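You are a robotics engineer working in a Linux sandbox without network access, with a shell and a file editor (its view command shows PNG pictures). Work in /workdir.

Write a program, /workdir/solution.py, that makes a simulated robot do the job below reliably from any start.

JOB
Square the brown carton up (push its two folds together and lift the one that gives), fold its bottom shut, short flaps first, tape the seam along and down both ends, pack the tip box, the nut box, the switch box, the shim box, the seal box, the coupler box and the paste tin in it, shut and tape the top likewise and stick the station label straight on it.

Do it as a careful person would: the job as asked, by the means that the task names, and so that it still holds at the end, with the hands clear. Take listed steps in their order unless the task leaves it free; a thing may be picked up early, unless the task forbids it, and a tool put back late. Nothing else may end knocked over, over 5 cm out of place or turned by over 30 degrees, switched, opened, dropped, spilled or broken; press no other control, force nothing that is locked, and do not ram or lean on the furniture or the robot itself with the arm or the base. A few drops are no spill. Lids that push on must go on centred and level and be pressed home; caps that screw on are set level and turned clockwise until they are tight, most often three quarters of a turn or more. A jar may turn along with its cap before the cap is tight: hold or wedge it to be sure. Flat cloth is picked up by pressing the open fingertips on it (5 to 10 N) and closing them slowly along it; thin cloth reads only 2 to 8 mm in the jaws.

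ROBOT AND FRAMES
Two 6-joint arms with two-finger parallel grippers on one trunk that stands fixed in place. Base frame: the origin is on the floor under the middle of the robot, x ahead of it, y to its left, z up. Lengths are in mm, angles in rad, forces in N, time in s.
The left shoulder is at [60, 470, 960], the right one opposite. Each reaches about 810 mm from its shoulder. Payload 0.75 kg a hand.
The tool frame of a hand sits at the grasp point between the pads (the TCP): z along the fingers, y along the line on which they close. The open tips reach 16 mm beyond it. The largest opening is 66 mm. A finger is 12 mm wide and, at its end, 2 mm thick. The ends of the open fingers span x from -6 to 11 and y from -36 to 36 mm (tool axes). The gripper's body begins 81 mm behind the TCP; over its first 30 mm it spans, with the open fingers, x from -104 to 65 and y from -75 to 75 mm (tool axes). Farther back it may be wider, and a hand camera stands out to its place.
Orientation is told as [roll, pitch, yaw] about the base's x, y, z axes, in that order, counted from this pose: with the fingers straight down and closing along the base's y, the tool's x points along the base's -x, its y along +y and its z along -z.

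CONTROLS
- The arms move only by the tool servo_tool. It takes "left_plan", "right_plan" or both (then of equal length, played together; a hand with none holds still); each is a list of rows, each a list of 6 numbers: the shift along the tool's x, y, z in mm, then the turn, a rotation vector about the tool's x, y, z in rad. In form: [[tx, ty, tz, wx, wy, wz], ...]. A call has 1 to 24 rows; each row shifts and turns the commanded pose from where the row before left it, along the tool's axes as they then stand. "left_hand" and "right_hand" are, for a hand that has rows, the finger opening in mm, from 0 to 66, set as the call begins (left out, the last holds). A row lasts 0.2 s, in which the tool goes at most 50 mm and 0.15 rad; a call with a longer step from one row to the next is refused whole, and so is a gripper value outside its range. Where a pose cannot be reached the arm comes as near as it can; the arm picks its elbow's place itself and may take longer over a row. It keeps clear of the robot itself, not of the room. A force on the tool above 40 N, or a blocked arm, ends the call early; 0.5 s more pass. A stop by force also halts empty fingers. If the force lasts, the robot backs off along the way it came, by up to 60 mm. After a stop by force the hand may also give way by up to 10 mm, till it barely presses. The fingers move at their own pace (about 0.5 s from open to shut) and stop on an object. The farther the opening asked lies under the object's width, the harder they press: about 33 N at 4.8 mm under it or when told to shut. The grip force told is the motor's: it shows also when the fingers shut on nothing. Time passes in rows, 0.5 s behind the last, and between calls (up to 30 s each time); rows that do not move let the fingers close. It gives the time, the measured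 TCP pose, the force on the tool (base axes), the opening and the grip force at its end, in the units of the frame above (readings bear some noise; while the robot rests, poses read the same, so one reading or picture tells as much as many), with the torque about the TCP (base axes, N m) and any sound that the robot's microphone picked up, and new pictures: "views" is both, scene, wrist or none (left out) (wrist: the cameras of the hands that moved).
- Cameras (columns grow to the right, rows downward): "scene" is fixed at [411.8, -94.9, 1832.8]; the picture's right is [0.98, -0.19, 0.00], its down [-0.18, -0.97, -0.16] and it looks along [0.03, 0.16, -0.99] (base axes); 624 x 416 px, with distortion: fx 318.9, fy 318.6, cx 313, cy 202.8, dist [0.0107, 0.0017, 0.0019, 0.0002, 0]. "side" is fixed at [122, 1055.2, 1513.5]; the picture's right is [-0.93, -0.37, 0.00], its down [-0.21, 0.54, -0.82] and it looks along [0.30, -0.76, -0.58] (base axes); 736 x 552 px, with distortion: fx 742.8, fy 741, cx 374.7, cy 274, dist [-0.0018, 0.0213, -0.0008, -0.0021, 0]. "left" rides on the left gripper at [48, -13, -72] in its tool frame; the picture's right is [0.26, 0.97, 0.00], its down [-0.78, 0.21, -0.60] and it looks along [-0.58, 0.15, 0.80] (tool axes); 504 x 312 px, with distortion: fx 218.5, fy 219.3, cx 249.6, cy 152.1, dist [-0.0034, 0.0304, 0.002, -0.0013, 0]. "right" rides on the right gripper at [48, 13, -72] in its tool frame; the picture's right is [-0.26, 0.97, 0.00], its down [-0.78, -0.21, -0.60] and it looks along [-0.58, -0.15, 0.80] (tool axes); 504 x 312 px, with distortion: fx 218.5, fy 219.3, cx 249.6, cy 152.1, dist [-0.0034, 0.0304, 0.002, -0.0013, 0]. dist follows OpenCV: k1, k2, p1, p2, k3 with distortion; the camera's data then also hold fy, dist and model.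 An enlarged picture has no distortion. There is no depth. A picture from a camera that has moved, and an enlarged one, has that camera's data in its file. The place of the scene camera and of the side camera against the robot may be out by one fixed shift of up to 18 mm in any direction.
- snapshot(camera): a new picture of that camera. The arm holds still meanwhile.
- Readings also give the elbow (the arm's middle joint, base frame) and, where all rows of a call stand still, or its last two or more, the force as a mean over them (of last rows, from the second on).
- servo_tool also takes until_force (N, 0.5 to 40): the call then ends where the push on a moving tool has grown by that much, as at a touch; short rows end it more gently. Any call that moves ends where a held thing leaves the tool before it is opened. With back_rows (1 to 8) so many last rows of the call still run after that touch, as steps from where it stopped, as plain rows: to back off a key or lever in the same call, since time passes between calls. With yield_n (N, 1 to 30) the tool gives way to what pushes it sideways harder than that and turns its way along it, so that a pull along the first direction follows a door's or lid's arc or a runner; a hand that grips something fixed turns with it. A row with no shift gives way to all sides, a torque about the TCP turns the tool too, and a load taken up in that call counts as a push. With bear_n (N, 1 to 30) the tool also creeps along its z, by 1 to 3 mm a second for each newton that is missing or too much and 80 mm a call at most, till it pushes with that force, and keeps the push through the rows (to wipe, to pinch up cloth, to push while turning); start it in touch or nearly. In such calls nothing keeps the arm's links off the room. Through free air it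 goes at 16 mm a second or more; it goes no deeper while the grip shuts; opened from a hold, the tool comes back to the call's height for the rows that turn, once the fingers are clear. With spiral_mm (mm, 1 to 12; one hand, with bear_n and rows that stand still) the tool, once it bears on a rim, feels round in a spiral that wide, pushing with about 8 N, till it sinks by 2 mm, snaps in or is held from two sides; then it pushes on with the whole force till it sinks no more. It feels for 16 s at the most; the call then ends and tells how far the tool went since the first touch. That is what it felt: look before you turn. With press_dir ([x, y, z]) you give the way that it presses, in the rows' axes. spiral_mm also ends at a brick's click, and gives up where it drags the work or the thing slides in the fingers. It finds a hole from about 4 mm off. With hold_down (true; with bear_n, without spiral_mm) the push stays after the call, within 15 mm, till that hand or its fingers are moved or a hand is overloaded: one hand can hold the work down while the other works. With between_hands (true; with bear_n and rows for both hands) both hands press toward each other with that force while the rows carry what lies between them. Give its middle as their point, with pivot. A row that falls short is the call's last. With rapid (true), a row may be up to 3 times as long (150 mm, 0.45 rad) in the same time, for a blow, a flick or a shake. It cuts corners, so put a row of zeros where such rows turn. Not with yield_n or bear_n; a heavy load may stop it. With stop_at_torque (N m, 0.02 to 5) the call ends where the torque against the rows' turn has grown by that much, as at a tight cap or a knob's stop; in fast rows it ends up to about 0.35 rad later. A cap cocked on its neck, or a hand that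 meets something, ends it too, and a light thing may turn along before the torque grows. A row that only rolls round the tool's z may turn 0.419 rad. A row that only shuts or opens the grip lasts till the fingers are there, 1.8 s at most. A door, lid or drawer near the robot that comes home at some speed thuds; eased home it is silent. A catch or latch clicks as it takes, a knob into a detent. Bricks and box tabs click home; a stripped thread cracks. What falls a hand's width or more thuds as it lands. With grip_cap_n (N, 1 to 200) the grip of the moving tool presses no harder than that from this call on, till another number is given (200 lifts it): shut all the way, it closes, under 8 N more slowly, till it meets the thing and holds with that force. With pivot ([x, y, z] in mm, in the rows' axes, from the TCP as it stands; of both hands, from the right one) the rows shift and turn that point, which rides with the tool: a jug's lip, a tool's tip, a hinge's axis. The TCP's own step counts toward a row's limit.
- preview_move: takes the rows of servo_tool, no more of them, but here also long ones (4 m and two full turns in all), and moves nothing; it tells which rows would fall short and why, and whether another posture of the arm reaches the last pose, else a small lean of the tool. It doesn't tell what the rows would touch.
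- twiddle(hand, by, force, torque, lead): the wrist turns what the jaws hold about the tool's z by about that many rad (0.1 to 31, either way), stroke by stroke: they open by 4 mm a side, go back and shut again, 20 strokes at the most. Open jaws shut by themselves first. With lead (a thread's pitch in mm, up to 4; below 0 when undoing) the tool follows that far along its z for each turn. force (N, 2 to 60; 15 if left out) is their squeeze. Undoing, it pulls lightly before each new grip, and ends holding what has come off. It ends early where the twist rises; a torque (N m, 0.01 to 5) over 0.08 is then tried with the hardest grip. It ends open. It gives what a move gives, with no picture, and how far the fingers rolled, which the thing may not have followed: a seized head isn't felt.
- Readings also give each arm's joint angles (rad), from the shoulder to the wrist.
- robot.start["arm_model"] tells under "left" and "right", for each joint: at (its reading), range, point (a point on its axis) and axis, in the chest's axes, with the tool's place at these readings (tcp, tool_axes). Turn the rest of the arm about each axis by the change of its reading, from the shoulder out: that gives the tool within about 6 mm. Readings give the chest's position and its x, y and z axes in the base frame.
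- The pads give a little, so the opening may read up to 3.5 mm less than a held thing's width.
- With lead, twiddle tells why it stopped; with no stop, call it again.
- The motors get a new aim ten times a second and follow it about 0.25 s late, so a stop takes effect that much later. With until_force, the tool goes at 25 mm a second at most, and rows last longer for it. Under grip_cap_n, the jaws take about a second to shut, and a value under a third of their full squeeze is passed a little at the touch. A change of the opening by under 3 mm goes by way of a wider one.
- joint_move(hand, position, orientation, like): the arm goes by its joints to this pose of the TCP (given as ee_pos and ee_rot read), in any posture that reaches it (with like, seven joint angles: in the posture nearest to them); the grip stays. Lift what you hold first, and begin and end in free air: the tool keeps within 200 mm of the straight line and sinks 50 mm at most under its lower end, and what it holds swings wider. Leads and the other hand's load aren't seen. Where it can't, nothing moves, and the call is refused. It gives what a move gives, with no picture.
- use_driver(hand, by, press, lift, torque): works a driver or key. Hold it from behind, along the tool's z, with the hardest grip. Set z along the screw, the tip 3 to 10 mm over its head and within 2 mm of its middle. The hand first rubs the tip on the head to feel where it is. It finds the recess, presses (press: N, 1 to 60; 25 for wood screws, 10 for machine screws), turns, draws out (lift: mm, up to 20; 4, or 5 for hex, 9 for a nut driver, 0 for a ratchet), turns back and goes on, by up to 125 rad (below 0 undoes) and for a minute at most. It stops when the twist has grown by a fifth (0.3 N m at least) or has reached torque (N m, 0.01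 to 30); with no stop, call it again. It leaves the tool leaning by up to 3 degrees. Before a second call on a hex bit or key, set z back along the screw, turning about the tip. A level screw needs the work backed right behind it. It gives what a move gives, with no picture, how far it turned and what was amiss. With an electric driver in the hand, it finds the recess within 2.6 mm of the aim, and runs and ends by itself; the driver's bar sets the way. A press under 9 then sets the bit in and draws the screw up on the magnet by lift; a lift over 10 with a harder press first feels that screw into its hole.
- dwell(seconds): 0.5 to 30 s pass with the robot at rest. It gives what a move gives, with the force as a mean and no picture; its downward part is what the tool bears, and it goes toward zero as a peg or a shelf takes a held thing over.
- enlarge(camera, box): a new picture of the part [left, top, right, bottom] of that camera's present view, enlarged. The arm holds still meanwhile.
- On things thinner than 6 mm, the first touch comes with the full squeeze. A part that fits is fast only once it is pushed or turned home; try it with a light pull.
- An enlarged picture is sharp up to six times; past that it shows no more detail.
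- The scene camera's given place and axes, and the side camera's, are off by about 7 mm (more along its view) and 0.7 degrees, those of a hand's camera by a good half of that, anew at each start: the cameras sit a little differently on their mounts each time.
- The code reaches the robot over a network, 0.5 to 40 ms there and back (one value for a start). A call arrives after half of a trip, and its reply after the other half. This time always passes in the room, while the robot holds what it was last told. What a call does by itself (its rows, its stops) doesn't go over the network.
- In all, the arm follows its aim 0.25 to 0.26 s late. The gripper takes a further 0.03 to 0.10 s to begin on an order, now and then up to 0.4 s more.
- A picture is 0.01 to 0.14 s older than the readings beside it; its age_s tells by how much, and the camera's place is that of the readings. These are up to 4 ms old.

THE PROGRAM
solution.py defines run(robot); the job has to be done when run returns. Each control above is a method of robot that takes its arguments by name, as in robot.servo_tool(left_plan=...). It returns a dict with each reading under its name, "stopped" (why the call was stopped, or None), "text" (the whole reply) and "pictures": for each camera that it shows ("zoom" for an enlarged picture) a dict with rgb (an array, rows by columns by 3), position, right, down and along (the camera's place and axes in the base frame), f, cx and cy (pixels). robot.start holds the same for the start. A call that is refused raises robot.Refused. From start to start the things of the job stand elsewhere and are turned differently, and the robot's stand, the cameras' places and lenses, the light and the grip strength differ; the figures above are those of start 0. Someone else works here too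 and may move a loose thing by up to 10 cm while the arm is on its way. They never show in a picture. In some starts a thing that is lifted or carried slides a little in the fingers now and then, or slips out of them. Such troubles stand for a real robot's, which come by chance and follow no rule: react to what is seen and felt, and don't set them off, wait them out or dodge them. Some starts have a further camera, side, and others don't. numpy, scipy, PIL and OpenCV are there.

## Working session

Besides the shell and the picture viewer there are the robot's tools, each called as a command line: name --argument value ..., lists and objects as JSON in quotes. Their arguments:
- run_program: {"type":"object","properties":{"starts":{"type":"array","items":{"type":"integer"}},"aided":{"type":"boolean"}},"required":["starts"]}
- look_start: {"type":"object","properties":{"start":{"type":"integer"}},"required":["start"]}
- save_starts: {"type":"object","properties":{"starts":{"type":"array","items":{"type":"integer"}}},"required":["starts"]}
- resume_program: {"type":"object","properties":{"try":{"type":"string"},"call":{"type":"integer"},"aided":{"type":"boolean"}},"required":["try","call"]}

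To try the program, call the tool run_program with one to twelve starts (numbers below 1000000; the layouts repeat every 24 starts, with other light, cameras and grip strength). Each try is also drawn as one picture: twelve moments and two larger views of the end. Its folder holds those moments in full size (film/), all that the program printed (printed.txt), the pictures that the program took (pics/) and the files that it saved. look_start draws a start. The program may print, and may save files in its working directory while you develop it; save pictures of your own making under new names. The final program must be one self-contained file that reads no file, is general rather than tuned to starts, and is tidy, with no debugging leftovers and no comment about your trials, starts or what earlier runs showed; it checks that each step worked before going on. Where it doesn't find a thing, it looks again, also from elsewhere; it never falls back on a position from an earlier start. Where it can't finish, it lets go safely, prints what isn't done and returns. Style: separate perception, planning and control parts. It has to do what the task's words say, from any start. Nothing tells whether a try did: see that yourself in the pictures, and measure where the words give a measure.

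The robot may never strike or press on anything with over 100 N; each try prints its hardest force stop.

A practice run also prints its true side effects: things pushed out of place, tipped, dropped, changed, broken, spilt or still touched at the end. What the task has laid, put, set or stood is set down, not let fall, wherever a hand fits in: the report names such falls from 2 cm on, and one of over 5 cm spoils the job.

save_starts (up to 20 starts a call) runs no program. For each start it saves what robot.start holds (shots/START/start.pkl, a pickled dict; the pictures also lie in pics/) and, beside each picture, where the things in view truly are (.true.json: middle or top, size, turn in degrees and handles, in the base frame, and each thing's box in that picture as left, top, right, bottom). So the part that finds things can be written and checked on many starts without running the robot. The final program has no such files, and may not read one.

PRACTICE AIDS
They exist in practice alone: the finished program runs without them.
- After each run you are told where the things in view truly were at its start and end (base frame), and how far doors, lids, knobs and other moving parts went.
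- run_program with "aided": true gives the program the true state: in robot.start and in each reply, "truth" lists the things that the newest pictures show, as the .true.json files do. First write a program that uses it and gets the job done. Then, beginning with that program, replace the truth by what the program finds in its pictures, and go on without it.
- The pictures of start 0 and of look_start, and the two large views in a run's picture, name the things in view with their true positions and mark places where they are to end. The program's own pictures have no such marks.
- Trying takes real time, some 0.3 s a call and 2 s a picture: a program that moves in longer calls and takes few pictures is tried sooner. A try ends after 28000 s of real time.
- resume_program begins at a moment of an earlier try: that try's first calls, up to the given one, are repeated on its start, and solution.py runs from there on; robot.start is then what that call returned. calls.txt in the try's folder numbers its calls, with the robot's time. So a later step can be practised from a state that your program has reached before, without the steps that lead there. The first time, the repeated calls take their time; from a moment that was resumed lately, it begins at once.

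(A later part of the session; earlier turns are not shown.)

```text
truly, at the end (base frame, mm): brown carton middle [489.0, 7.0, 792.0], turned -36.0 degrees; tip box middle [404.0, 16.0, 763.0], turned 143.0 degrees; brown carton inside top [438.0, -63.0, 748.0], turned -36.0 degrees; nut box middle [368.0, -36.0, 765.0], turned -36.0 degrees; switch box middle [407.0, -110.0, 759.0], turned 147.0 degrees; shim box middle [474.0, -23.0, 754.0], turned 144.0 degrees; seal box middle [474.0, -154.0, 762.0], turned -33.0 degrees; coupler box middle [440.0, -66.0, 758.0], turned 144.0 degrees; paste tin middle [515.0, -96.0, 764.0], turned -100.0 degrees; station label middle [415.0, -97.0, 845.0], turned 55.0 degrees; label feeder middle [428.0, -463.0, 777.0], turned -101.0 degrees
truly, parts that move: brown carton back bottom flap turns from 90 (shut) to 0 (open) degrees: 0 at the start, 0 to 90.3 on the way, 90 at the end; brown carton left bottom flap turns from 90 (shut) to 0 (open) degrees: 0 at the start, 0 to 122.7 on the way, 89.7 at the end; brown carton right bottom flap turns from 90 (shut) to 0 (open) degrees: -0 at the start, -0 to 122.5 on the way, 89.7 at the end; brown carton front bottom flap turns from 90 (shut) to 0 (open) degrees: 0 at the start, 0 to 90.3 on the way, 90 at the end; brown carton left wall turns from 90 (shut) to 0 (open) degrees: 2 at the start, 2 to 135 on the way, 88.1 at the end; brown carton back wall turns from 90 (shut) to 0 (open) degrees: 178 at the start, 45 to 178 on the way, 91.9 at the end; brown carton right wall turns from 90 (shut) to 0 (open) degrees: 2 at the start, 2 to 135 on the way, 88.1 at the end; brown carton left top flap turns from 90 (shut) to 0 (open) degrees: 0 at the start, 0 to 124.1 on the way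, 90 at the end
While taping the top: the tape has not taken hold all over the head
The carton is packed, taped and labelled.

start 196: the program ran to its end; ended at 952 s after 590 calls; force stops 0; side effects: none; picture: runs/089_start196/film.png
truly, at the start (base frame, mm): brown carton middle [437.0, 98.0, 742.0], turned -87.0 degrees; tip box middle [391.0, 321.0, 756.0], turned -92.0 degrees; brown carton inside top [392.0, 96.0, 828.0], turned -87.0 degrees; nut box middle [405.0, 417.0, 758.0], turned -105.0 degrees; switch box middle [465.0, 307.0, 754.0], turned -100.0 degrees; shim box middle [476.0, 424.0, 751.0], turned -87.0 degrees; seal box middle [558.0, 285.0, 755.0], turned -78.0 degrees; coupler box middle [555.0, 400.0, 755.0], turned -61.0 degrees; paste tin middle [650.0, 223.0, 757.0], turned -118.0 degrees; station label middle [416.0, -462.0, 815.0], turned -77.0 degrees; brown carton back bottom flap middle [353.0, -77.0, 752.0], turned to 0.0 degrees (shut 90.0, open 0.0); brown carton left bottom flap middle [345.0, 128.0, 749.0], turned to 0.0 degrees (shut 90.0, open 0.0); brown carton left wall middle [435.0, 133.0, 749.0], turned to 2.0 degrees (shut 90.0, open 0.0); brown carton front bottom flap middle [343.0, 93.0, 742.0], turned to 0.0 degrees (shut 90.0, open 0.0); brown carton back wall middle [446.0, -71.0, 752.0], turned to 178.0 degrees (shut 90.0, open 0.0); brown carton left top flap middle [525.0, 138.0, 749.0], turned to 0.0 degrees (shut 90.0, open 0.0)
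truly, at the end (base frame, mm): brown carton middle [497.0, 17.0, 792.0], turned -33.0 degrees; tip box middle [412.0, 22.0, 763.0], turned 147.0 degrees; brown carton inside top [449.0, -55.0, 748.0], turned -33.0 degrees; nut box middle [379.0, -28.0, 765.0], turned -33.0 degrees; switch box middle [419.0, -104.0, 761.0], turned -26.0 degrees; shim box middle [484.0, -13.0, 754.0], turned 147.0 degrees; seal box middle [489.0, -139.0, 762.0], turned -26.0 degrees; coupler box middle [448.0, -54.0, 760.0], turned 147.0 degrees; paste tin middle [524.0, -76.0, 764.0], turned -119.0 degrees; station label middle [426.0, -98.0, 845.0], turned -124.0 degrees; label feeder middle [442.0, -456.0, 777.0], turned -77.0 degrees
truly, parts that move: brown carton back bottom flap turns from 90 (shut) to 0 (open) degrees: 0 at the start, 0 to 90.3 on the way, 90 at the end; brown carton left bottom flap turns from 90 (shut) to 0 (open) degrees: 0 at the start, 0 to 126.1 on the way, 89.7 at the end; brown carton left wall turns from 90 (shut) to 0 (open) degrees: 2 at the start, 2 to 135 on the way, 89.9 at the end; brown carton front bottom flap turns from 90 (shut) to 0 (open) degrees: 0 at the start, 0 to 90.3 on the way, 90 at the end; brown carton back wall turns from 90 (shut) to 0 (open) degrees: 178 at the start, 45 to 178 on the way, 90.1 at the end; brown carton left top flap turns from 90 (shut) to 0 (open) degrees: 0 at the start, 0 to 126.3 on the way, 90 at the end; brown carton front top flap turns from 90 (shut) to 0 (open) degrees: 0 at the start, 0 to 90.3 on the way, 90.2 at the end; brown carton back top flap turns from 90 (shut) to 0 (open) degrees: 0 at the start, 0 to 90.3 on the way, 90.1 at the end
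The carton is packed, taped and labelled.

start 197: the program ran to its end; ended at 1046 s after 624 calls; force stops 0; side effects: none; picture: runs/089_start197/film.png
truly, at the start (base frame, mm): brown carton middle [354.0, 113.0, 742.0], turned -69.0 degrees; tip box middle [288.0, 299.0, 756.0], turned -112.0 degrees; brown carton inside top [312.0, 97.0, 828.0], turned -69.0 degrees; nut box middle [286.0, 423.0, 758.0], turned -112.0 degrees; switch box middle [375.0, 305.0, 754.0], turned -68.0 degrees; shim box middle [398.0, 400.0, 751.0], turned -88.0 degrees; seal box middle [469.0, 326.0, 755.0], turned -81.0 degrees; coupler box middle [494.0, 426.0, 755.0], turned -119.0 degrees; paste tin middle [551.0, 310.0, 757.0], turned -92.0 degrees; station label middle [328.0, -451.0, 815.0], turned -120.0 degrees; brown carton front bottom flap middle [266.0, 79.0, 742.0], turned to 0.0 degrees (shut 90.0, open 0.0); brown carton left bottom flap middle [257.0, 113.0, 749.0], turned to 0.0 degrees (shut 90.0, open 0.0); brown carton back bottom flap middle [327.0, -80.0, 752.0], turned to 0.0 degrees (shut 90.0, open 0.0); brown carton left wall middle [341.0, 145.0, 749.0], turned to 2.0 degrees (shut 90.0, open 0.0); brown carton back wall middle [414.0, -46.0, 752.0], turned to 178.0 degrees (shut 90.0, open 0.0); brown carton front top flap middle [441.0, 146.0, 742.0], turned to 0.0 degrees (shut 90.0, open 0.0)
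truly, at the end (base frame, mm): brown carton middle [446.0, 29.0, 792.0], turned -31.0 degrees; tip box middle [362.0, 37.0, 763.0], turned 148.0 degrees; brown carton inside top [401.0, -45.0, 748.0], turned -31.0 degrees; nut box middle [328.0, -18.0, 765.0], turned -32.0 degrees; switch box middle [377.0, -89.0, 759.0], turned 152.0 degrees; shim box middle [436.0, 3.0, 754.0], turned 147.0 degrees; seal box middle [446.0, -128.0, 762.0], turned -25.0 degrees; coupler box middle [404.0, -43.0, 760.0], turned -32.0 degrees; paste tin middle [480.0, -64.0, 764.0], turned -3.0 degrees; station label middle [373.0, -78.0, 845.0], turned 59.0 degrees; label feeder middle [351.0, -464.0, 777.0], turned -120.0 degrees
truly, parts that move: brown carton front bottom flap turns from 90 (shut) to 0 (open) degrees: 0 at the start, -0.3 to 90.3 on the way, 90 at the end; brown carton left bottom flap turns from 90 (shut) to 0 (open) degrees: 0 at the start, 0 to 121.5 on the way, 89.7 at the end; brown carton back bottom flap turns from 90 (shut) to 0 (open) degrees: 0 at the start, -0.6 to 90.3 on the way, 90 at the end; brown carton left wall turns from 90 (shut) to 0 (open) degrees: 2 at the start, 2 to 135 on the way, 88.4 at the end; brown carton back wall turns from 90 (shut) to 0 (open) degrees: 178 at the start, 45 to 178 on the way, 91.6 at the end; brown carton front top flap turns from 90 (shut) to 0 (open) degrees: 0 at the start, 0 to 90.3 on the way, 90.2 at the end; brown carton left top flap turns from 90 (shut) to 0 (open) degrees: 0 at the start, 0 to 123.2 on the way, 89.9 at the end; brown carton back top flap turns from 90 (shut) to 0 (open) degrees: 0 at the start, 0 to 90.3 on the way, 90.1 at the end
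While packing the nut box: the jaws have missed the nut box
The carton is packed, taped and labelled.

start 198: the program ran to its end; ended at 1054 s after 635 calls; force stops 0; side effects: none; picture: runs/089_start198/film.png
truly, at the start (base frame, mm): brown carton middle [416.0, 124.0, 742.0], turned -96.0 degrees; tip box middle [300.0, 326.0, 756.0], turned -60.0 degrees; brown carton inside top [372.0, 129.0, 828.0], turned -96.0 degrees; nut box middle [308.0, 440.0, 758.0], turned -101.0 degrees; switch box middle [378.0, 305.0, 754.0], turned -92.0 degrees; shim box middle [382.0, 391.0, 751.0], turned -81.0 degrees; seal box middle [456.0, 304.0, 755.0], turned -77.0 degrees; coupler box middle [453.0, 412.0, 755.0], turned -76.0 degrees; paste tin middle [540.0, 364.0, 757.0], turned -106.0 degrees; station label middle [334.0, -469.0, 815.0], turned -114.0 degrees; brown carton back bottom flap middle [305.0, -35.0, 752.0], turned to 0.0 degrees (shut 90.0, open 0.0); brown carton front bottom flap middle [323.0, 134.0, 742.0], turned to 0.0 degrees (shut 90.0, open 0.0); brown carton back wall middle [398.0, -45.0, 752.0], turned to 178.0 degrees (shut 90.0, open 0.0); brown carton left bottom flap middle [331.0, 169.0, 749.0], turned to 0.0 degrees (shut 90.0, open 0.0); brown carton left wall middle [420.0, 159.0, 749.0], turned to 2.0 degrees (shut 90.0, open 0.0); brown carton back top flap middle [491.0, -55.0, 752.0], turned to 0.0 degrees (shut 90.0, open 0.0)
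truly, at the end (base frame, mm): brown carton middle [445.0, 14.0, 792.0], turned -37.0 degrees; tip box middle [364.0, 28.0, 763.0], turned 143.0 degrees; brown carton inside top [393.0, -56.0, 748.0], turned -37.0 degrees; nut box middle [326.0, -21.0, 765.0], turned -37.0 degrees; switch box middle [365.0, -99.0, 761.0], turned -34.0 degrees; shim box middle [433.0, -10.0, 754.0], turned 140.0 degrees; seal box middle [433.0, -140.0, 762.0], turned -28.0 degrees; coupler box middle [397.0, -54.0, 758.0], turned 143.0 degrees; paste tin middle [473.0, -81.0, 764.0], turned -23.0 degrees; station label middle [363.0, -86.0, 845.0], turned 54.0 degrees; label feeder middle [358.0, -480.0, 777.0], turned -114.0 degrees; red tape gun middle [428.0, -272.0, 769.0], turned 5.0 degrees
truly, parts that move: brown carton back bottom flap turns from 90 (shut) to 0 (open) degrees: 0 at the start, 0 to 90.3 on the way, 90 at the end; brown carton front bottom flap turns from 90 (shut) to 0 (open) degrees: 0 at the start, 0 to 90.3 on the way, 90 at the end; brown carton back wall turns from 90 (shut) to 0 (open) degrees: 178 at the start, 45 to 178 on the way, 91.5 at the end; brown carton left bottom flap turns from 90 (shut) to 0 (open) degrees: 0 at the start, 0 to 126 on the way, 89.7 at the end; brown carton left wall turns from 90 (shut) to 0 (open) degrees: 2 at the start, 2 to 135 on the way, 88.5 at the end; brown carton back top flap turns from 90 (shut) to 0 (open) degrees: 0 at the start, 0 to 90.3 on the way, 90.1 at the end; brown carton left top flap turns from 90 (shut) to 0 (open) degrees: 0 at the start, 0 to 127.1 on the way, 90 at the end; brown carton front top flap turns from 90 (shut) to 0 (open) degrees: 0 at the start, 0 to 90.3 on the way, 90.2 at the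 end
While fetching the tape gun: a move ended early (stopped in row 7 (right hand): the held thing left the tool; the commanded pose is now the measured one)
The carton is packed, taped and labelled.

start 199: the program ran to its end; ended at 973 s after 595 calls; force stops 0; side effects: none; picture: runs/089_start199/film.png
truly, at the start (base frame, mm): brown carton middle [343.0, 112.0, 742.0], turned -76.0 degrees; tip box middle [295.0, 316.0, 756.0], turned -87.0 degrees; brown carton inside top [299.0, 101.0, 828.0], turned -76.0 degrees; nut box middle [309.0, 432.0, 758.0], turned -92.0 degrees; switch box middle [391.0, 309.0, 754.0], turned -102.0 degrees; shim box middle [377.0, 441.0, 751.0], turned -86.0 degrees; seal box middle [482.0, 294.0, 755.0], turned -95.0 degrees; coupler box middle [467.0, 407.0, 755.0], turned -86.0 degrees; paste tin middle [565.0, 326.0, 757.0], turned -58.0 degrees; station label middle [365.0, -486.0, 815.0], turned -106.0 degrees; brown carton back wall middle [383.0, -53.0, 752.0], turned to 178.0 degrees (shut 90.0, open 0.0); brown carton back bottom flap middle [292.0, -76.0, 752.0], turned to 0.0 degrees (shut 90.0, open 0.0); brown carton back top flap middle [474.0, -31.0, 752.0], turned to 0.0 degrees (shut 90.0, open 0.0); brown carton left wall middle [334.0, 146.0, 749.0], turned to 2.0 degrees (shut 90.0, open 0.0); brown carton front bottom flap middle [252.0, 89.0, 742.0], turned to 0.0 degrees (shut 90.0, open 0.0); brown carton left bottom flap middle [247.0, 124.0, 749.0], turned to 0.0 degrees (shut 90.0, open 0.0)
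truly, at the end (base frame, mm): brown carton middle [447.0, 18.0, 792.0], turned -36.0 degrees; tip box middle [361.0, 30.0, 763.0], turned 139.0 degrees; brown carton inside top [396.0, -52.0, 748.0], turned -36.0 degrees; nut box middle [324.0, -21.0, 765.0], turned -35.0 degrees; switch box middle [366.0, -97.0, 759.0], turned -36.0 degrees; shim box middle [435.0, -9.0, 754.0], turned 144.0 degrees; seal box middle [436.0, -133.0, 762.0], turned -35.0 degrees; coupler box middle [399.0, -52.0, 760.0], turned 145.0 degrees; station label middle [371.0, -88.0, 845.0], turned 55.0 degrees; label feeder middle [390.0, -494.0, 777.0], turned -106.0 degrees; red tape gun middle [453.0, -324.0, 769.0], turned 1.0 degrees
truly, parts that move: brown carton back wall turns from 90 (shut) to 0 (open) degrees: 178 at the start, 45 to 178 on the way, 91.2 at the end; brown carton back bottom flap turns from 90 (shut) to 0 (open) degrees: 0 at the start, -0.1 to 90.3 on the way, 90 at the end; brown carton back top flap turns from 90 (shut) to 0 (open) degrees: 0 at the start, -0.3 to 90.3 on the way, 90.1 at the end; brown carton left wall turns from 90 (shut) to 0 (open) degrees: 2 at the start, 2 to 135 on the way, 88.8 at the end; brown carton front bottom flap turns from 90 (shut) to 0 (open) degrees: 0 at the start, 0 to 90.3 on the way, 90 at the end; brown carton left bottom flap turns from 90 (shut) to 0 (open) degrees: 0 at the start, 0 to 121.6 on the way, 89.7 at the end; brown carton left top flap turns from 90 (shut) to 0 (open) degrees: 0 at the start, 0 to 124.7 on the way, 90 at the end; brown carton front top flap turns from 90 (shut) to 0 (open) degrees: 0 at the start, 0 to 90.3 on the way, 90.2 at the end
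The carton is packed, taped and labelled.

start 200: the program ran to its end; ended at 1149 s after 696 calls; force stops 0; side effects: none; picture: runs/089_start200/film.png
truly, at the start (base frame, mm): tip box middle [292.0, 299.0, 756.0], turned -108.0 degrees; brown carton inside top [316.0, 94.0, 828.0], turned -81.0 degrees; nut box middle [287.0, 401.0, 758.0], turned -80.0 degrees; switch box middle [364.0, 322.0, 754.0], turned -89.0 degrees; shim box middle [359.0, 444.0, 751.0], turned -92.0 degrees; seal box middle [437.0, 293.0, 755.0], turned -64.0 degrees; coupler box middle [424.0, 398.0, 755.0], turned -98.0 degrees; paste tin middle [504.0, 402.0, 757.0], turned -80.0 degrees; station label middle [516.0, -462.0, 815.0], turned -119.0 degrees; brown carton back bottom flap middle [293.0, -82.0, 752.0], turned to 0.0 degrees (shut 90.0, open 0.0); brown carton front bottom flap middle [268.0, 86.0, 742.0], turned to 0.0 degrees (shut 90.0, open 0.0); brown carton back wall middle [386.0, -67.0, 752.0], turned to 178.0 degrees (shut 90.0, open 0.0); brown carton right bottom flap middle [302.0, -116.0, 745.0], turned to -0.0 degrees (shut 90.0, open 0.0); brown carton left bottom flap middle [266.0, 122.0, 749.0], turned to 0.0 degrees (shut 90.0, open 0.0); brown carton right wall middle [391.0, -102.0, 745.0], turned to 2.0 degrees (shut 90.0, open 0.0); brown carton left wall middle [355.0, 135.0, 749.0], turned to 2.0 degrees (shut 90.0, open 0.0)
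truly, at the end (base frame, mm): brown carton middle [447.0, 9.0, 792.0], turned -37.0 degrees; tip box middle [365.0, 21.0, 763.0], turned -31.0 degrees; brown carton inside top [395.0, -61.0, 748.0], turned -37.0 degrees; nut box middle [327.0, -26.0, 765.0], turned 144.0 degrees; switch box middle [367.0, -102.0, 759.0], turned -33.0 degrees; shim box middle [436.0, -15.0, 754.0], turned -37.0 degrees; seal box middle [433.0, -147.0, 762.0], turned -32.0 degrees; coupler box middle [400.0, -59.0, 758.0], turned -37.0 degrees; paste tin middle [474.0, -89.0, 764.0], turned 34.0 degrees; station label middle [374.0, -100.0, 845.0], turned -125.0 degrees; label feeder middle [538.0, -473.0, 777.0], turned -118.0 degrees; red tape gun middle [435.0, -306.0, 769.0], turned -7.0 degrees
truly, parts that move: brown carton back bottom flap turns from 90 (shut) to 0 (open) degrees: 0 at the start, 0 to 90.3 on the way, 90 at the end; brown carton front bottom flap turns from 90 (shut) to 0 (open) degrees: 0 at the start, 0 to 90.3 on the way, 90 at the end; brown carton back wall turns from 90 (shut) to 0 (open) degrees: 178 at the start, 45 to 178 on the way, 91.7 at the end; brown carton right bottom flap turns from 90 (shut) to 0 (open) degrees: -0 at the start, -0 to 125.2 on the way, 89.7 at the end; brown carton left bottom flap turns from 90 (shut) to 0 (open) degrees: 0 at the start, 0 to 120.8 on the way, 89.7 at the end; brown carton right wall turns from 90 (shut) to 0 (open) degrees: 2 at the start, 2 to 135 on the way, 88.3 at the end; brown carton left wall turns from 90 (shut) to 0 (open) degrees: 2 at the start, 2 to 135 on the way, 88.3 at the end; brown carton back top flap turns from 90 (shut) to 0 (open) degrees: 0 at the start, 0 to 90.3 on the way, 90.2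 at the end
While taping the bottom: the tape has not taken hold all over the seam
While taping the bottom: the tape has not taken hold all over the first half of the seam
The carton is packed, taped and labelled.

start 201: the program ran to its end; ended at 977 s after 605 calls; force stops 0; side effects: none; picture: runs/089_start201/film.png
truly, at the start (base frame, mm): brown carton middle [396.0, 128.0, 742.0], turned -86.0 degrees; tip box middle [299.0, 306.0, 756.0], turned -80.0 degrees; brown carton inside top [352.0, 125.0, 828.0], turned -86.0 degrees; nut box middle [284.0, 444.0, 758.0], turned -80.0 degrees; switch box middle [378.0, 305.0, 754.0], turned -92.0 degrees; shim box middle [373.0, 393.0, 751.0], turned -73.0 degrees; seal box middle [481.0, 328.0, 755.0], turned -109.0 degrees; coupler box middle [501.0, 416.0, 755.0], turned -107.0 degrees; paste tin middle [563.0, 332.0, 757.0], turned -91.0 degrees; station label middle [398.0, -496.0, 815.0], turned -76.0 degrees; brown carton back bottom flap middle [314.0, -48.0, 752.0], turned to 0.0 degrees (shut 90.0, open 0.0); brown carton front bottom flap middle [303.0, 122.0, 742.0], turned to 0.0 degrees (shut 90.0, open 0.0); brown carton left bottom flap middle [304.0, 157.0, 749.0], turned to 0.0 degrees (shut 90.0, open 0.0); brown carton back wall middle [408.0, -41.0, 752.0], turned to 178.0 degrees (shut 90.0, open 0.0); brown carton left wall middle [394.0, 163.0, 749.0], turned to 2.0 degrees (shut 90.0, open 0.0); brown carton back top flap middle [502.0, -35.0, 752.0], turned to 0.0 degrees (shut 90.0, open 0.0)
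truly, at the end (base frame, mm): brown carton middle [452.0, 26.0, 792.0], turned -36.0 degrees; tip box middle [364.0, 41.0, 763.0], turned 143.0 degrees; brown carton inside top [401.0, -44.0, 748.0], turned -36.0 degrees; nut box middle [330.0, -12.0, 765.0], turned 143.0 degrees; switch box middle [366.0, -89.0, 759.0], turned -36.0 degrees; shim box middle [437.0, 1.0, 754.0], turned 140.0 degrees; seal box middle [432.0, -128.0, 762.0], turned -35.0 degrees; coupler box middle [401.0, -44.0, 758.0], turned -37.0 degrees; paste tin middle [475.0, -71.0, 764.0], turned -38.0 degrees; station label middle [379.0, -83.0, 845.0], turned -127.0 degrees; label feeder middle [423.0, -489.0, 777.0], turned -76.0 degrees
truly, parts that move: brown carton back bottom flap turns from 90 (shut) to 0 (open) degrees: 0 at the start, 0 to 90.3 on the way, 90 at the end; brown carton front bottom flap turns from 90 (shut) to 0 (open) degrees: 0 at the start, 0 to 90.3 on the way, 90 at the end; brown carton left bottom flap turns from 90 (shut) to 0 (open) degrees: 0 at the start, 0 to 127 on the way, 89.7 at the end; brown carton back wall turns from 90 (shut) to 0 (open) degrees: 178 at the start, 45 to 178 on the way, 90.1 at the end; brown carton left wall turns from 90 (shut) to 0 (open) degrees: 2 at the start, 2 to 135 on the way, 89.9 at the end; brown carton back top flap turns from 90 (shut) to 0 (open) degrees: 0 at the start, 0 to 90.3 on the way, 90.1 at the end; brown carton left top flap turns from 90 (shut) to 0 (open) degrees: 0 at the start, 0 to 126.9 on the way, 90 at the end; brown carton front top flap turns from 90 (shut) to 0 (open) degrees: 0 at the start, 0 to 90.3 on the way, 90.2 at the end
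While packing the coupler box: the coupler box has been moved
The carton is packed, taped and labelled.

start 202: the program ran to its end; ended at 1059 s after 636 calls; force stops 0; side effects: none; picture: runs/089_start202/film.png
truly, at the start (base frame, mm): brown carton middle [407.0, 118.0, 742.0], turned -98.0 degrees; tip box middle [308.0, 338.0, 756.0], turned -92.0 degrees; brown carton inside top [363.0, 124.0, 828.0], turned -98.0 degrees; nut box middle [302.0, 427.0, 758.0], turned -98.0 degrees; switch box middle [394.0, 311.0, 754.0], turned -86.0 degrees; shim box middle [378.0, 424.0, 751.0], turned -83.0 degrees; seal box middle [458.0, 305.0, 755.0], turned -88.0 degrees; coupler box middle [482.0, 445.0, 755.0], turned -105.0 degrees; paste tin middle [525.0, 332.0, 757.0], turned -84.0 degrees; station label middle [328.0, -471.0, 815.0], turned -122.0 degrees; brown carton back bottom flap middle [290.0, -37.0, 752.0], turned to 0.0 degrees (shut 90.0, open 0.0); brown carton right bottom flap middle [290.0, -73.0, 745.0], turned to -0.0 degrees (shut 90.0, open 0.0); brown carton back wall middle [383.0, -50.0, 752.0], turned to 178.0 degrees (shut 90.0, open 0.0); brown carton front bottom flap middle [314.0, 131.0, 742.0], turned to 0.0 degrees (shut 90.0, open 0.0); brown carton left bottom flap middle [322.0, 165.0, 749.0], turned to 0.0 degrees (shut 90.0, open 0.0); brown carton back top flap middle [476.0, -63.0, 752.0], turned to 0.0 degrees (shut 90.0, open 0.0)
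truly, at the end (base frame, mm): brown carton middle [450.0, 23.0, 792.0], turned -34.0 degrees; tip box middle [367.0, 30.0, 763.0], turned 146.0 degrees; brown carton inside top [401.0, -48.0, 748.0], turned -34.0 degrees; nut box middle [331.0, -21.0, 765.0], turned -34.0 degrees; switch box middle [373.0, -94.0, 759.0], turned -32.0 degrees; shim box middle [439.0, -4.0, 754.0], turned 146.0 degrees; seal box middle [441.0, -135.0, 762.0], turned -30.0 degrees; coupler box middle [404.0, -48.0, 758.0], turned -35.0 degrees; paste tin middle [480.0, -74.0, 764.0], turned 2.0 degrees; station label middle [371.0, -80.0, 845.0], turned 56.0 degrees; label feeder middle [350.0, -484.0, 777.0], turned -122.0 degrees; red tape gun middle [421.0, -310.0, 769.0], turned 0.0 degrees
truly, parts that move: brown carton back bottom flap turns from 90 (shut) to 0 (open) degrees: 0 at the start, -0.1 to 90.3 on the way, 90 at the end; brown carton right bottom flap turns from 90 (shut) to 0 (open) degrees: -0 at the start, -0 to 126.7 on the way, 89.7 at the end; brown carton back wall turns from 90 (shut) to 0 (open) degrees: 178 at the start, 45 to 178 on the way, 91.8 at the end; brown carton front bottom flap turns from 90 (shut) to 0 (open) degrees: 0 at the start, 0 to 90.3 on the way, 90 at the end; brown carton left bottom flap turns from 90 (shut) to 0 (open) degrees: 0 at the start, 0 to 125.8 on the way, 89.7 at the end; brown carton back top flap turns from 90 (shut) to 0 (open) degrees: 0 at the start, -0.2 to 90.3 on the way, 90.1 at the end; brown carton left wall turns from 90 (shut) to 0 (open) degrees: 2 at the start, 2 to 135 on the way, 88.2 at the end; brown carton left top flap turns from 90 (shut) to 0 (open) degrees: 0 at the start, 0 to 126.9 on the way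, 90 at the end
The carton is packed, taped and labelled.

start 203: the program ran to its end; ended at 972 s after 595 calls; force stops 0; side effects: none; picture: runs/089_start203/film.png
truly, at the start (base frame, mm): brown carton middle [446.0, 122.0, 742.0], turned -78.0 degrees; tip box middle [372.0, 305.0, 756.0], turned -83.0 degrees; brown carton inside top [402.0, 113.0, 828.0], turned -78.0 degrees; nut box middle [379.0, 447.0, 758.0], turned -86.0 degrees; switch box middle [501.0, 313.0, 754.0], turned -90.0 degrees; shim box middle [448.0, 405.0, 751.0], turned -98.0 degrees; seal box middle [577.0, 336.0, 755.0], turned -81.0 degrees; coupler box middle [614.0, 422.0, 755.0], turned -87.0 degrees; paste tin middle [660.0, 265.0, 757.0], turned -76.0 degrees; station label middle [421.0, -459.0, 815.0], turned -103.0 degrees; brown carton front bottom flap middle [354.0, 103.0, 742.0], turned to 0.0 degrees (shut 90.0, open 0.0); brown carton back bottom flap middle [388.0, -64.0, 752.0], turned to 0.0 degrees (shut 90.0, open 0.0); brown carton left bottom flap middle [351.0, 138.0, 749.0], turned to 0.0 degrees (shut 90.0, open 0.0); brown carton back wall middle [480.0, -45.0, 752.0], turned to 178.0 degrees (shut 90.0, open 0.0); brown carton left wall middle [439.0, 156.0, 749.0], turned to 2.0 degrees (shut 90.0, open 0.0); brown carton front top flap middle [538.0, 141.0, 742.0], turned to 0.0 degrees (shut 90.0, open 0.0)
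truly, at the end (base frame, mm): brown carton middle [485.0, 0.0, 792.0], turned -33.0 degrees; tip box middle [399.0, 11.0, 763.0], turned 149.0 degrees; brown carton inside top [438.0, -73.0, 748.0], turned -33.0 degrees; nut box middle [366.0, -45.0, 765.0], turned 148.0 degrees; switch box middle [410.0, -120.0, 759.0], turned 150.0 degrees; shim box middle [474.0, -26.0, 754.0], turned -35.0 degrees; seal box middle [475.0, -157.0, 762.0], turned -30.0 degrees; coupler box middle [439.0, -70.0, 760.0], turned -31.0 degrees; paste tin middle [513.0, -94.0, 764.0], turned -78.0 degrees; station label middle [424.0, -114.0, 845.0], turned -122.0 degrees; label feeder middle [446.0, -465.0, 777.0], turned -103.0 degrees
truly, parts that move: brown carton front bottom flap turns from 90 (shut) to 0 (open) degrees: 0 at the start, 0 to 90.3 on the way, 90 at the end; brown carton back bottom flap turns from 90 (shut) to 0 (open) degrees: 0 at the start, 0 to 90.3 on the way, 90 at the end; brown carton left bottom flap turns from 90 (shut) to 0 (open) degrees: 0 at the start, 0 to 124.3 on the way, 89.7 at the end; brown carton back wall turns from 90 (shut) to 0 (open) degrees: 178 at the start, 45 to 178 on the way, 91.7 at the end; brown carton left wall turns from 90 (shut) to 0 (open) degrees: 2 at the start, 2 to 135 on the way, 88.3 at the end; brown carton front top flap turns from 90 (shut) to 0 (open) degrees: 0 at the start, 0 to 90.3 on the way, 90.2 at the end; brown carton left top flap turns from 90 (shut) to 0 (open) degrees: 0 at the start, 0 to 127.5 on the way, 90 at the end; brown carton right bottom flap turns from 90 (shut) to 0 (open) degrees: -0 at the start, -0 to 124.8 on the way, 89.7 at the end
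The carton is packed, taped and labelled.
```

```bash
cd /workdir; ls runs/089_start199 runs/089_start199/film; ls runs/089_start199/pics | tail -32; cat vv; ./vv 4 $(for s in $(seq 192 203); do ls runs/089_start$s/pics/*.png | tail -2 | head -1; done)
```

```text
runs/089_start199:
calls.txt
film
film.png
pics
printed.txt
solution.py

runs/089_start199/film:
00_0s.png
01_38s.png
02_77s.png
03_108s.png
04_164s.png
05_233s.png
06_322s.png
07_442s.png
08_606s.png
09_710s.png
10_833s.png
11_973s.png
500_zoom.json
500_zoom.png
508_zoom.json
508_zoom.png
509_zoom.json
509_zoom.png
510_zoom.json
510_zoom.png
529_zoom.json
529_zoom.png
534_zoom.json
534_zoom.png
539_zoom.json
539_zoom.png
549_zoom.json
549_zoom.png
606_zoom.json
606_zoom.png
607_zoom.json
607_zoom.png
610_zoom.json
610_zoom.png
620_zoom.json
620_zoom.png
627_zoom.json
627_zoom.png
628_zoom.json
628_zoom.png
648_zoom.json
648_zoom.png
649_zoom.json
649_zoom.png
#!/usr/bin/env python3
# vv cols globs : montage of files
import sys,glob,cv2,numpy as np
c,*ns=sys.argv[1:]; c=int(c); W=1500//c; H=W*2//3
fs=[f for n in ns for f in sorted(glob.glob(n))]
M=np.zeros((-(-len(fs)//c)*H,c*W,3),'u1')
for k,f in enumerate(fs):
    i=cv2.imread(f); s=min(W/i.shape[1],H/i.shape[0]); i=cv2.resize(i,(int(i.shape[1]*s),int(i.shape[0]*s)),interpolation=cv2.INTER_AREA); cv2.putText(i,f.split('start')[-1][:-4],(3,14),0,0.5,(0,255,255),1); M[k//c*H:k//c*H+i.shape[0],k%c*W:k%c*W+i.shape[1]]=i
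cv2.imwrite('tmp/a.png',M)
```

View /workdir/tmp/a.png

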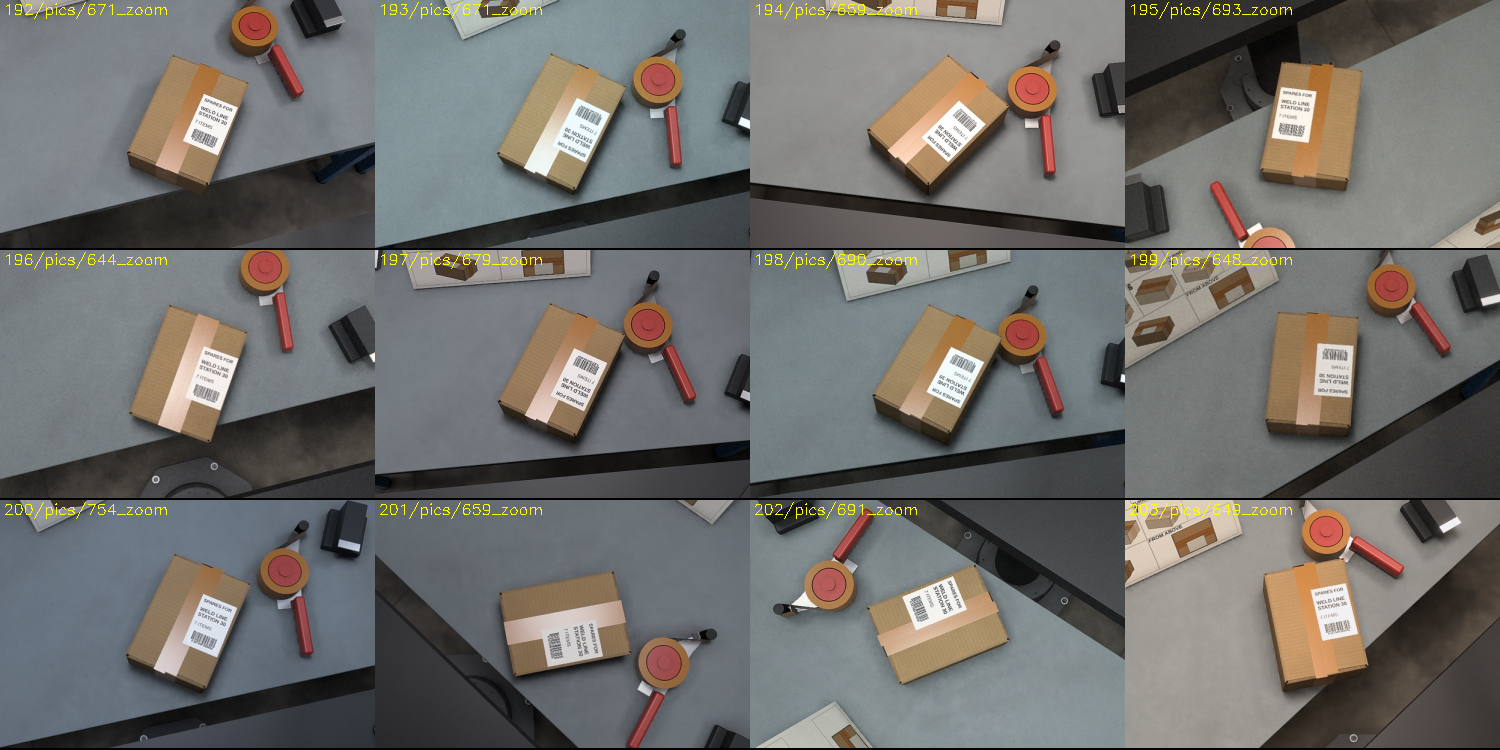

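```bash
cd /workdir && cmp solution.py tmp/final_B.py && echo same; ls runs/089_start199/pics/*.png | sed 's/.*\///' | tr '\n' ' '
```

```text
same
000_left.png 000_right.png 000_scene.png 000_side.png 005_zoom.png 006_zoom.png 007_zoom.png 008_zoom.png 009_zoom.png 010_zoom.png 011_zoom.png 012_zoom.png 013_zoom.png 014_zoom.png 015_zoom.png 016_zoom.png 017_zoom.png 018_zoom.png 019_zoom.png 020_zoom.png 021_zoom.png 022_zoom.png 023_zoom.png 024_zoom.png 025_zoom.png 026_zoom.png 030_left.png 034_left.png 036_left.png 040_left.png 042_left.png 044_left.png 047_left.png 051_left.png 057_right.png 062_right.png 064_right.png 068_right.png 070_right.png 073_right.png 077_right.png 081_right.png 084_zoom.png 085_zoom.png 087_zoom.png 088_zoom.png 089_zoom.png 090_zoom.png 091_zoom.png 092_zoom.png 093_zoom.png 094_zoom.png 100_zoom.png 120_zoom.png 121_left.png 132_zoom.png 142_zoom.png 143_zoom.png 153_zoom.png 160_zoom.png 161_zoom.png 162_zoom.png 168_zoom.png 177_zoom.png 187_zoom.png 188_zoom.png 189_zoom.png 208_zoom.png 214_zoom.png 217_zoom.png 229_zoom.png 282_zoom.png 291_zoom.png 300_zoom.png 309_zoom.png 318_zoom.png 319_zoom.png 327_zoom.png 331_zoom.png 336_zoom.png 350_zoom.png 354_zoom.png 357_zoom.png 371_zoom.png 375_zoom.png 378_zoom.png 393_zoom.png 397_zoom.png 400_zoom.png 415_zoom.png 419_zoom.png 422_zoom.png 436_zoom.png 440_zoom.png 443_zoom.png 457_zoom.png 461_zoom.png 464_zoom.png 477_zoom.png 482_zoom.png 483_zoom.png 484_zoom.png 492_zoom.png 500_zoom.png 508_zoom.png 509_zoom.png 510_zoom.png 529_zoom.png 534_zoom.png 539_zoom.png 549_zoom.png 606_zoom.png 607_zoom.png 610_zoom.png 620_zoom.png 627_zoom.png 628_zoom.png 648_zoom.png 649_zoom.png 
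```

View /workdir/runs/089_start199/film.png

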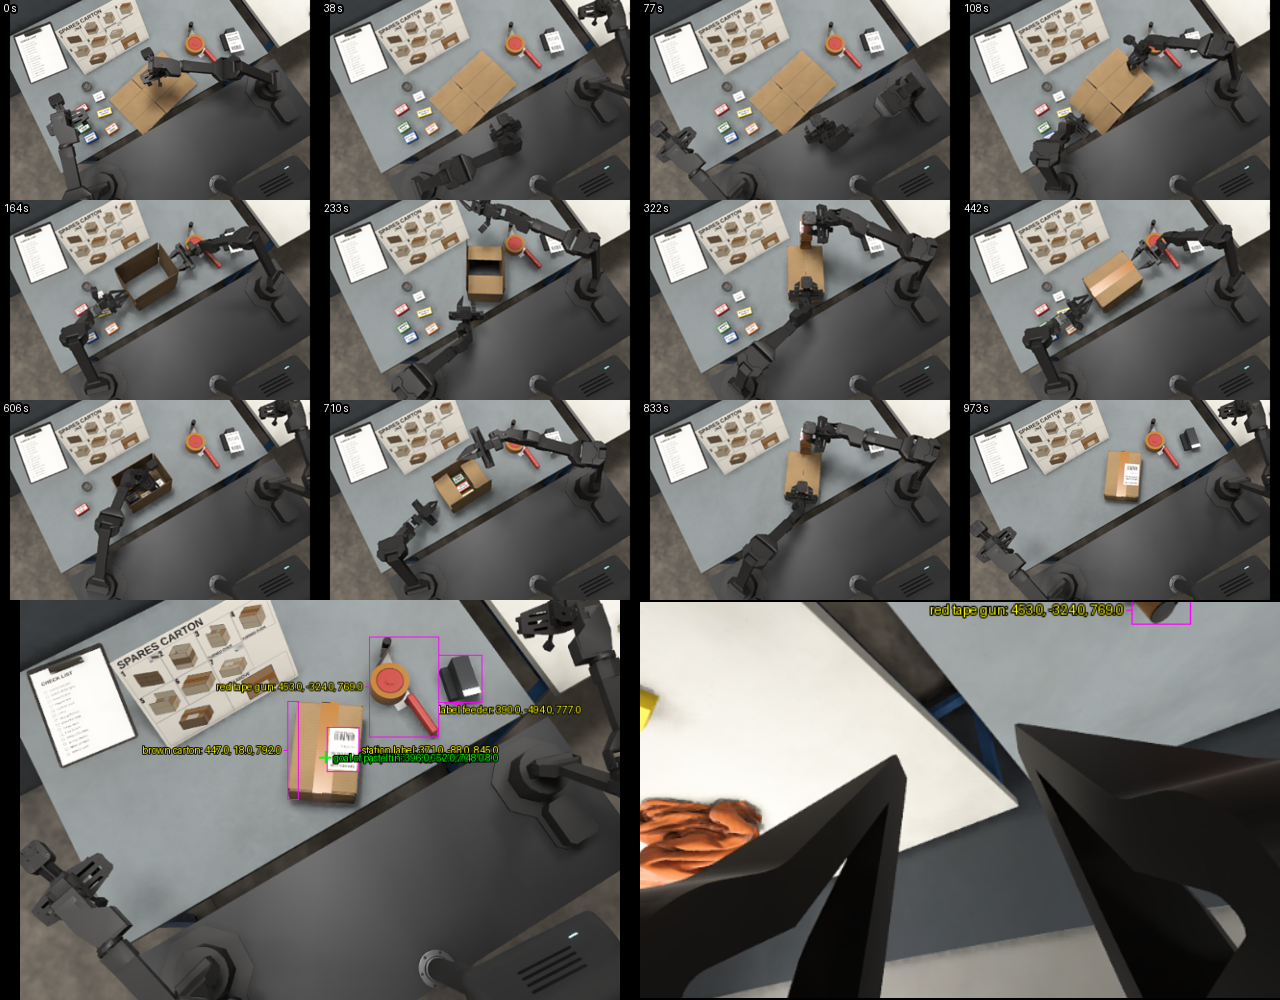

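```bash
cd /workdir && ./vv 3 runs/089_start199/pics/{457,461,464,477,482,483}_zoom.png
```

```text
(no output)
```

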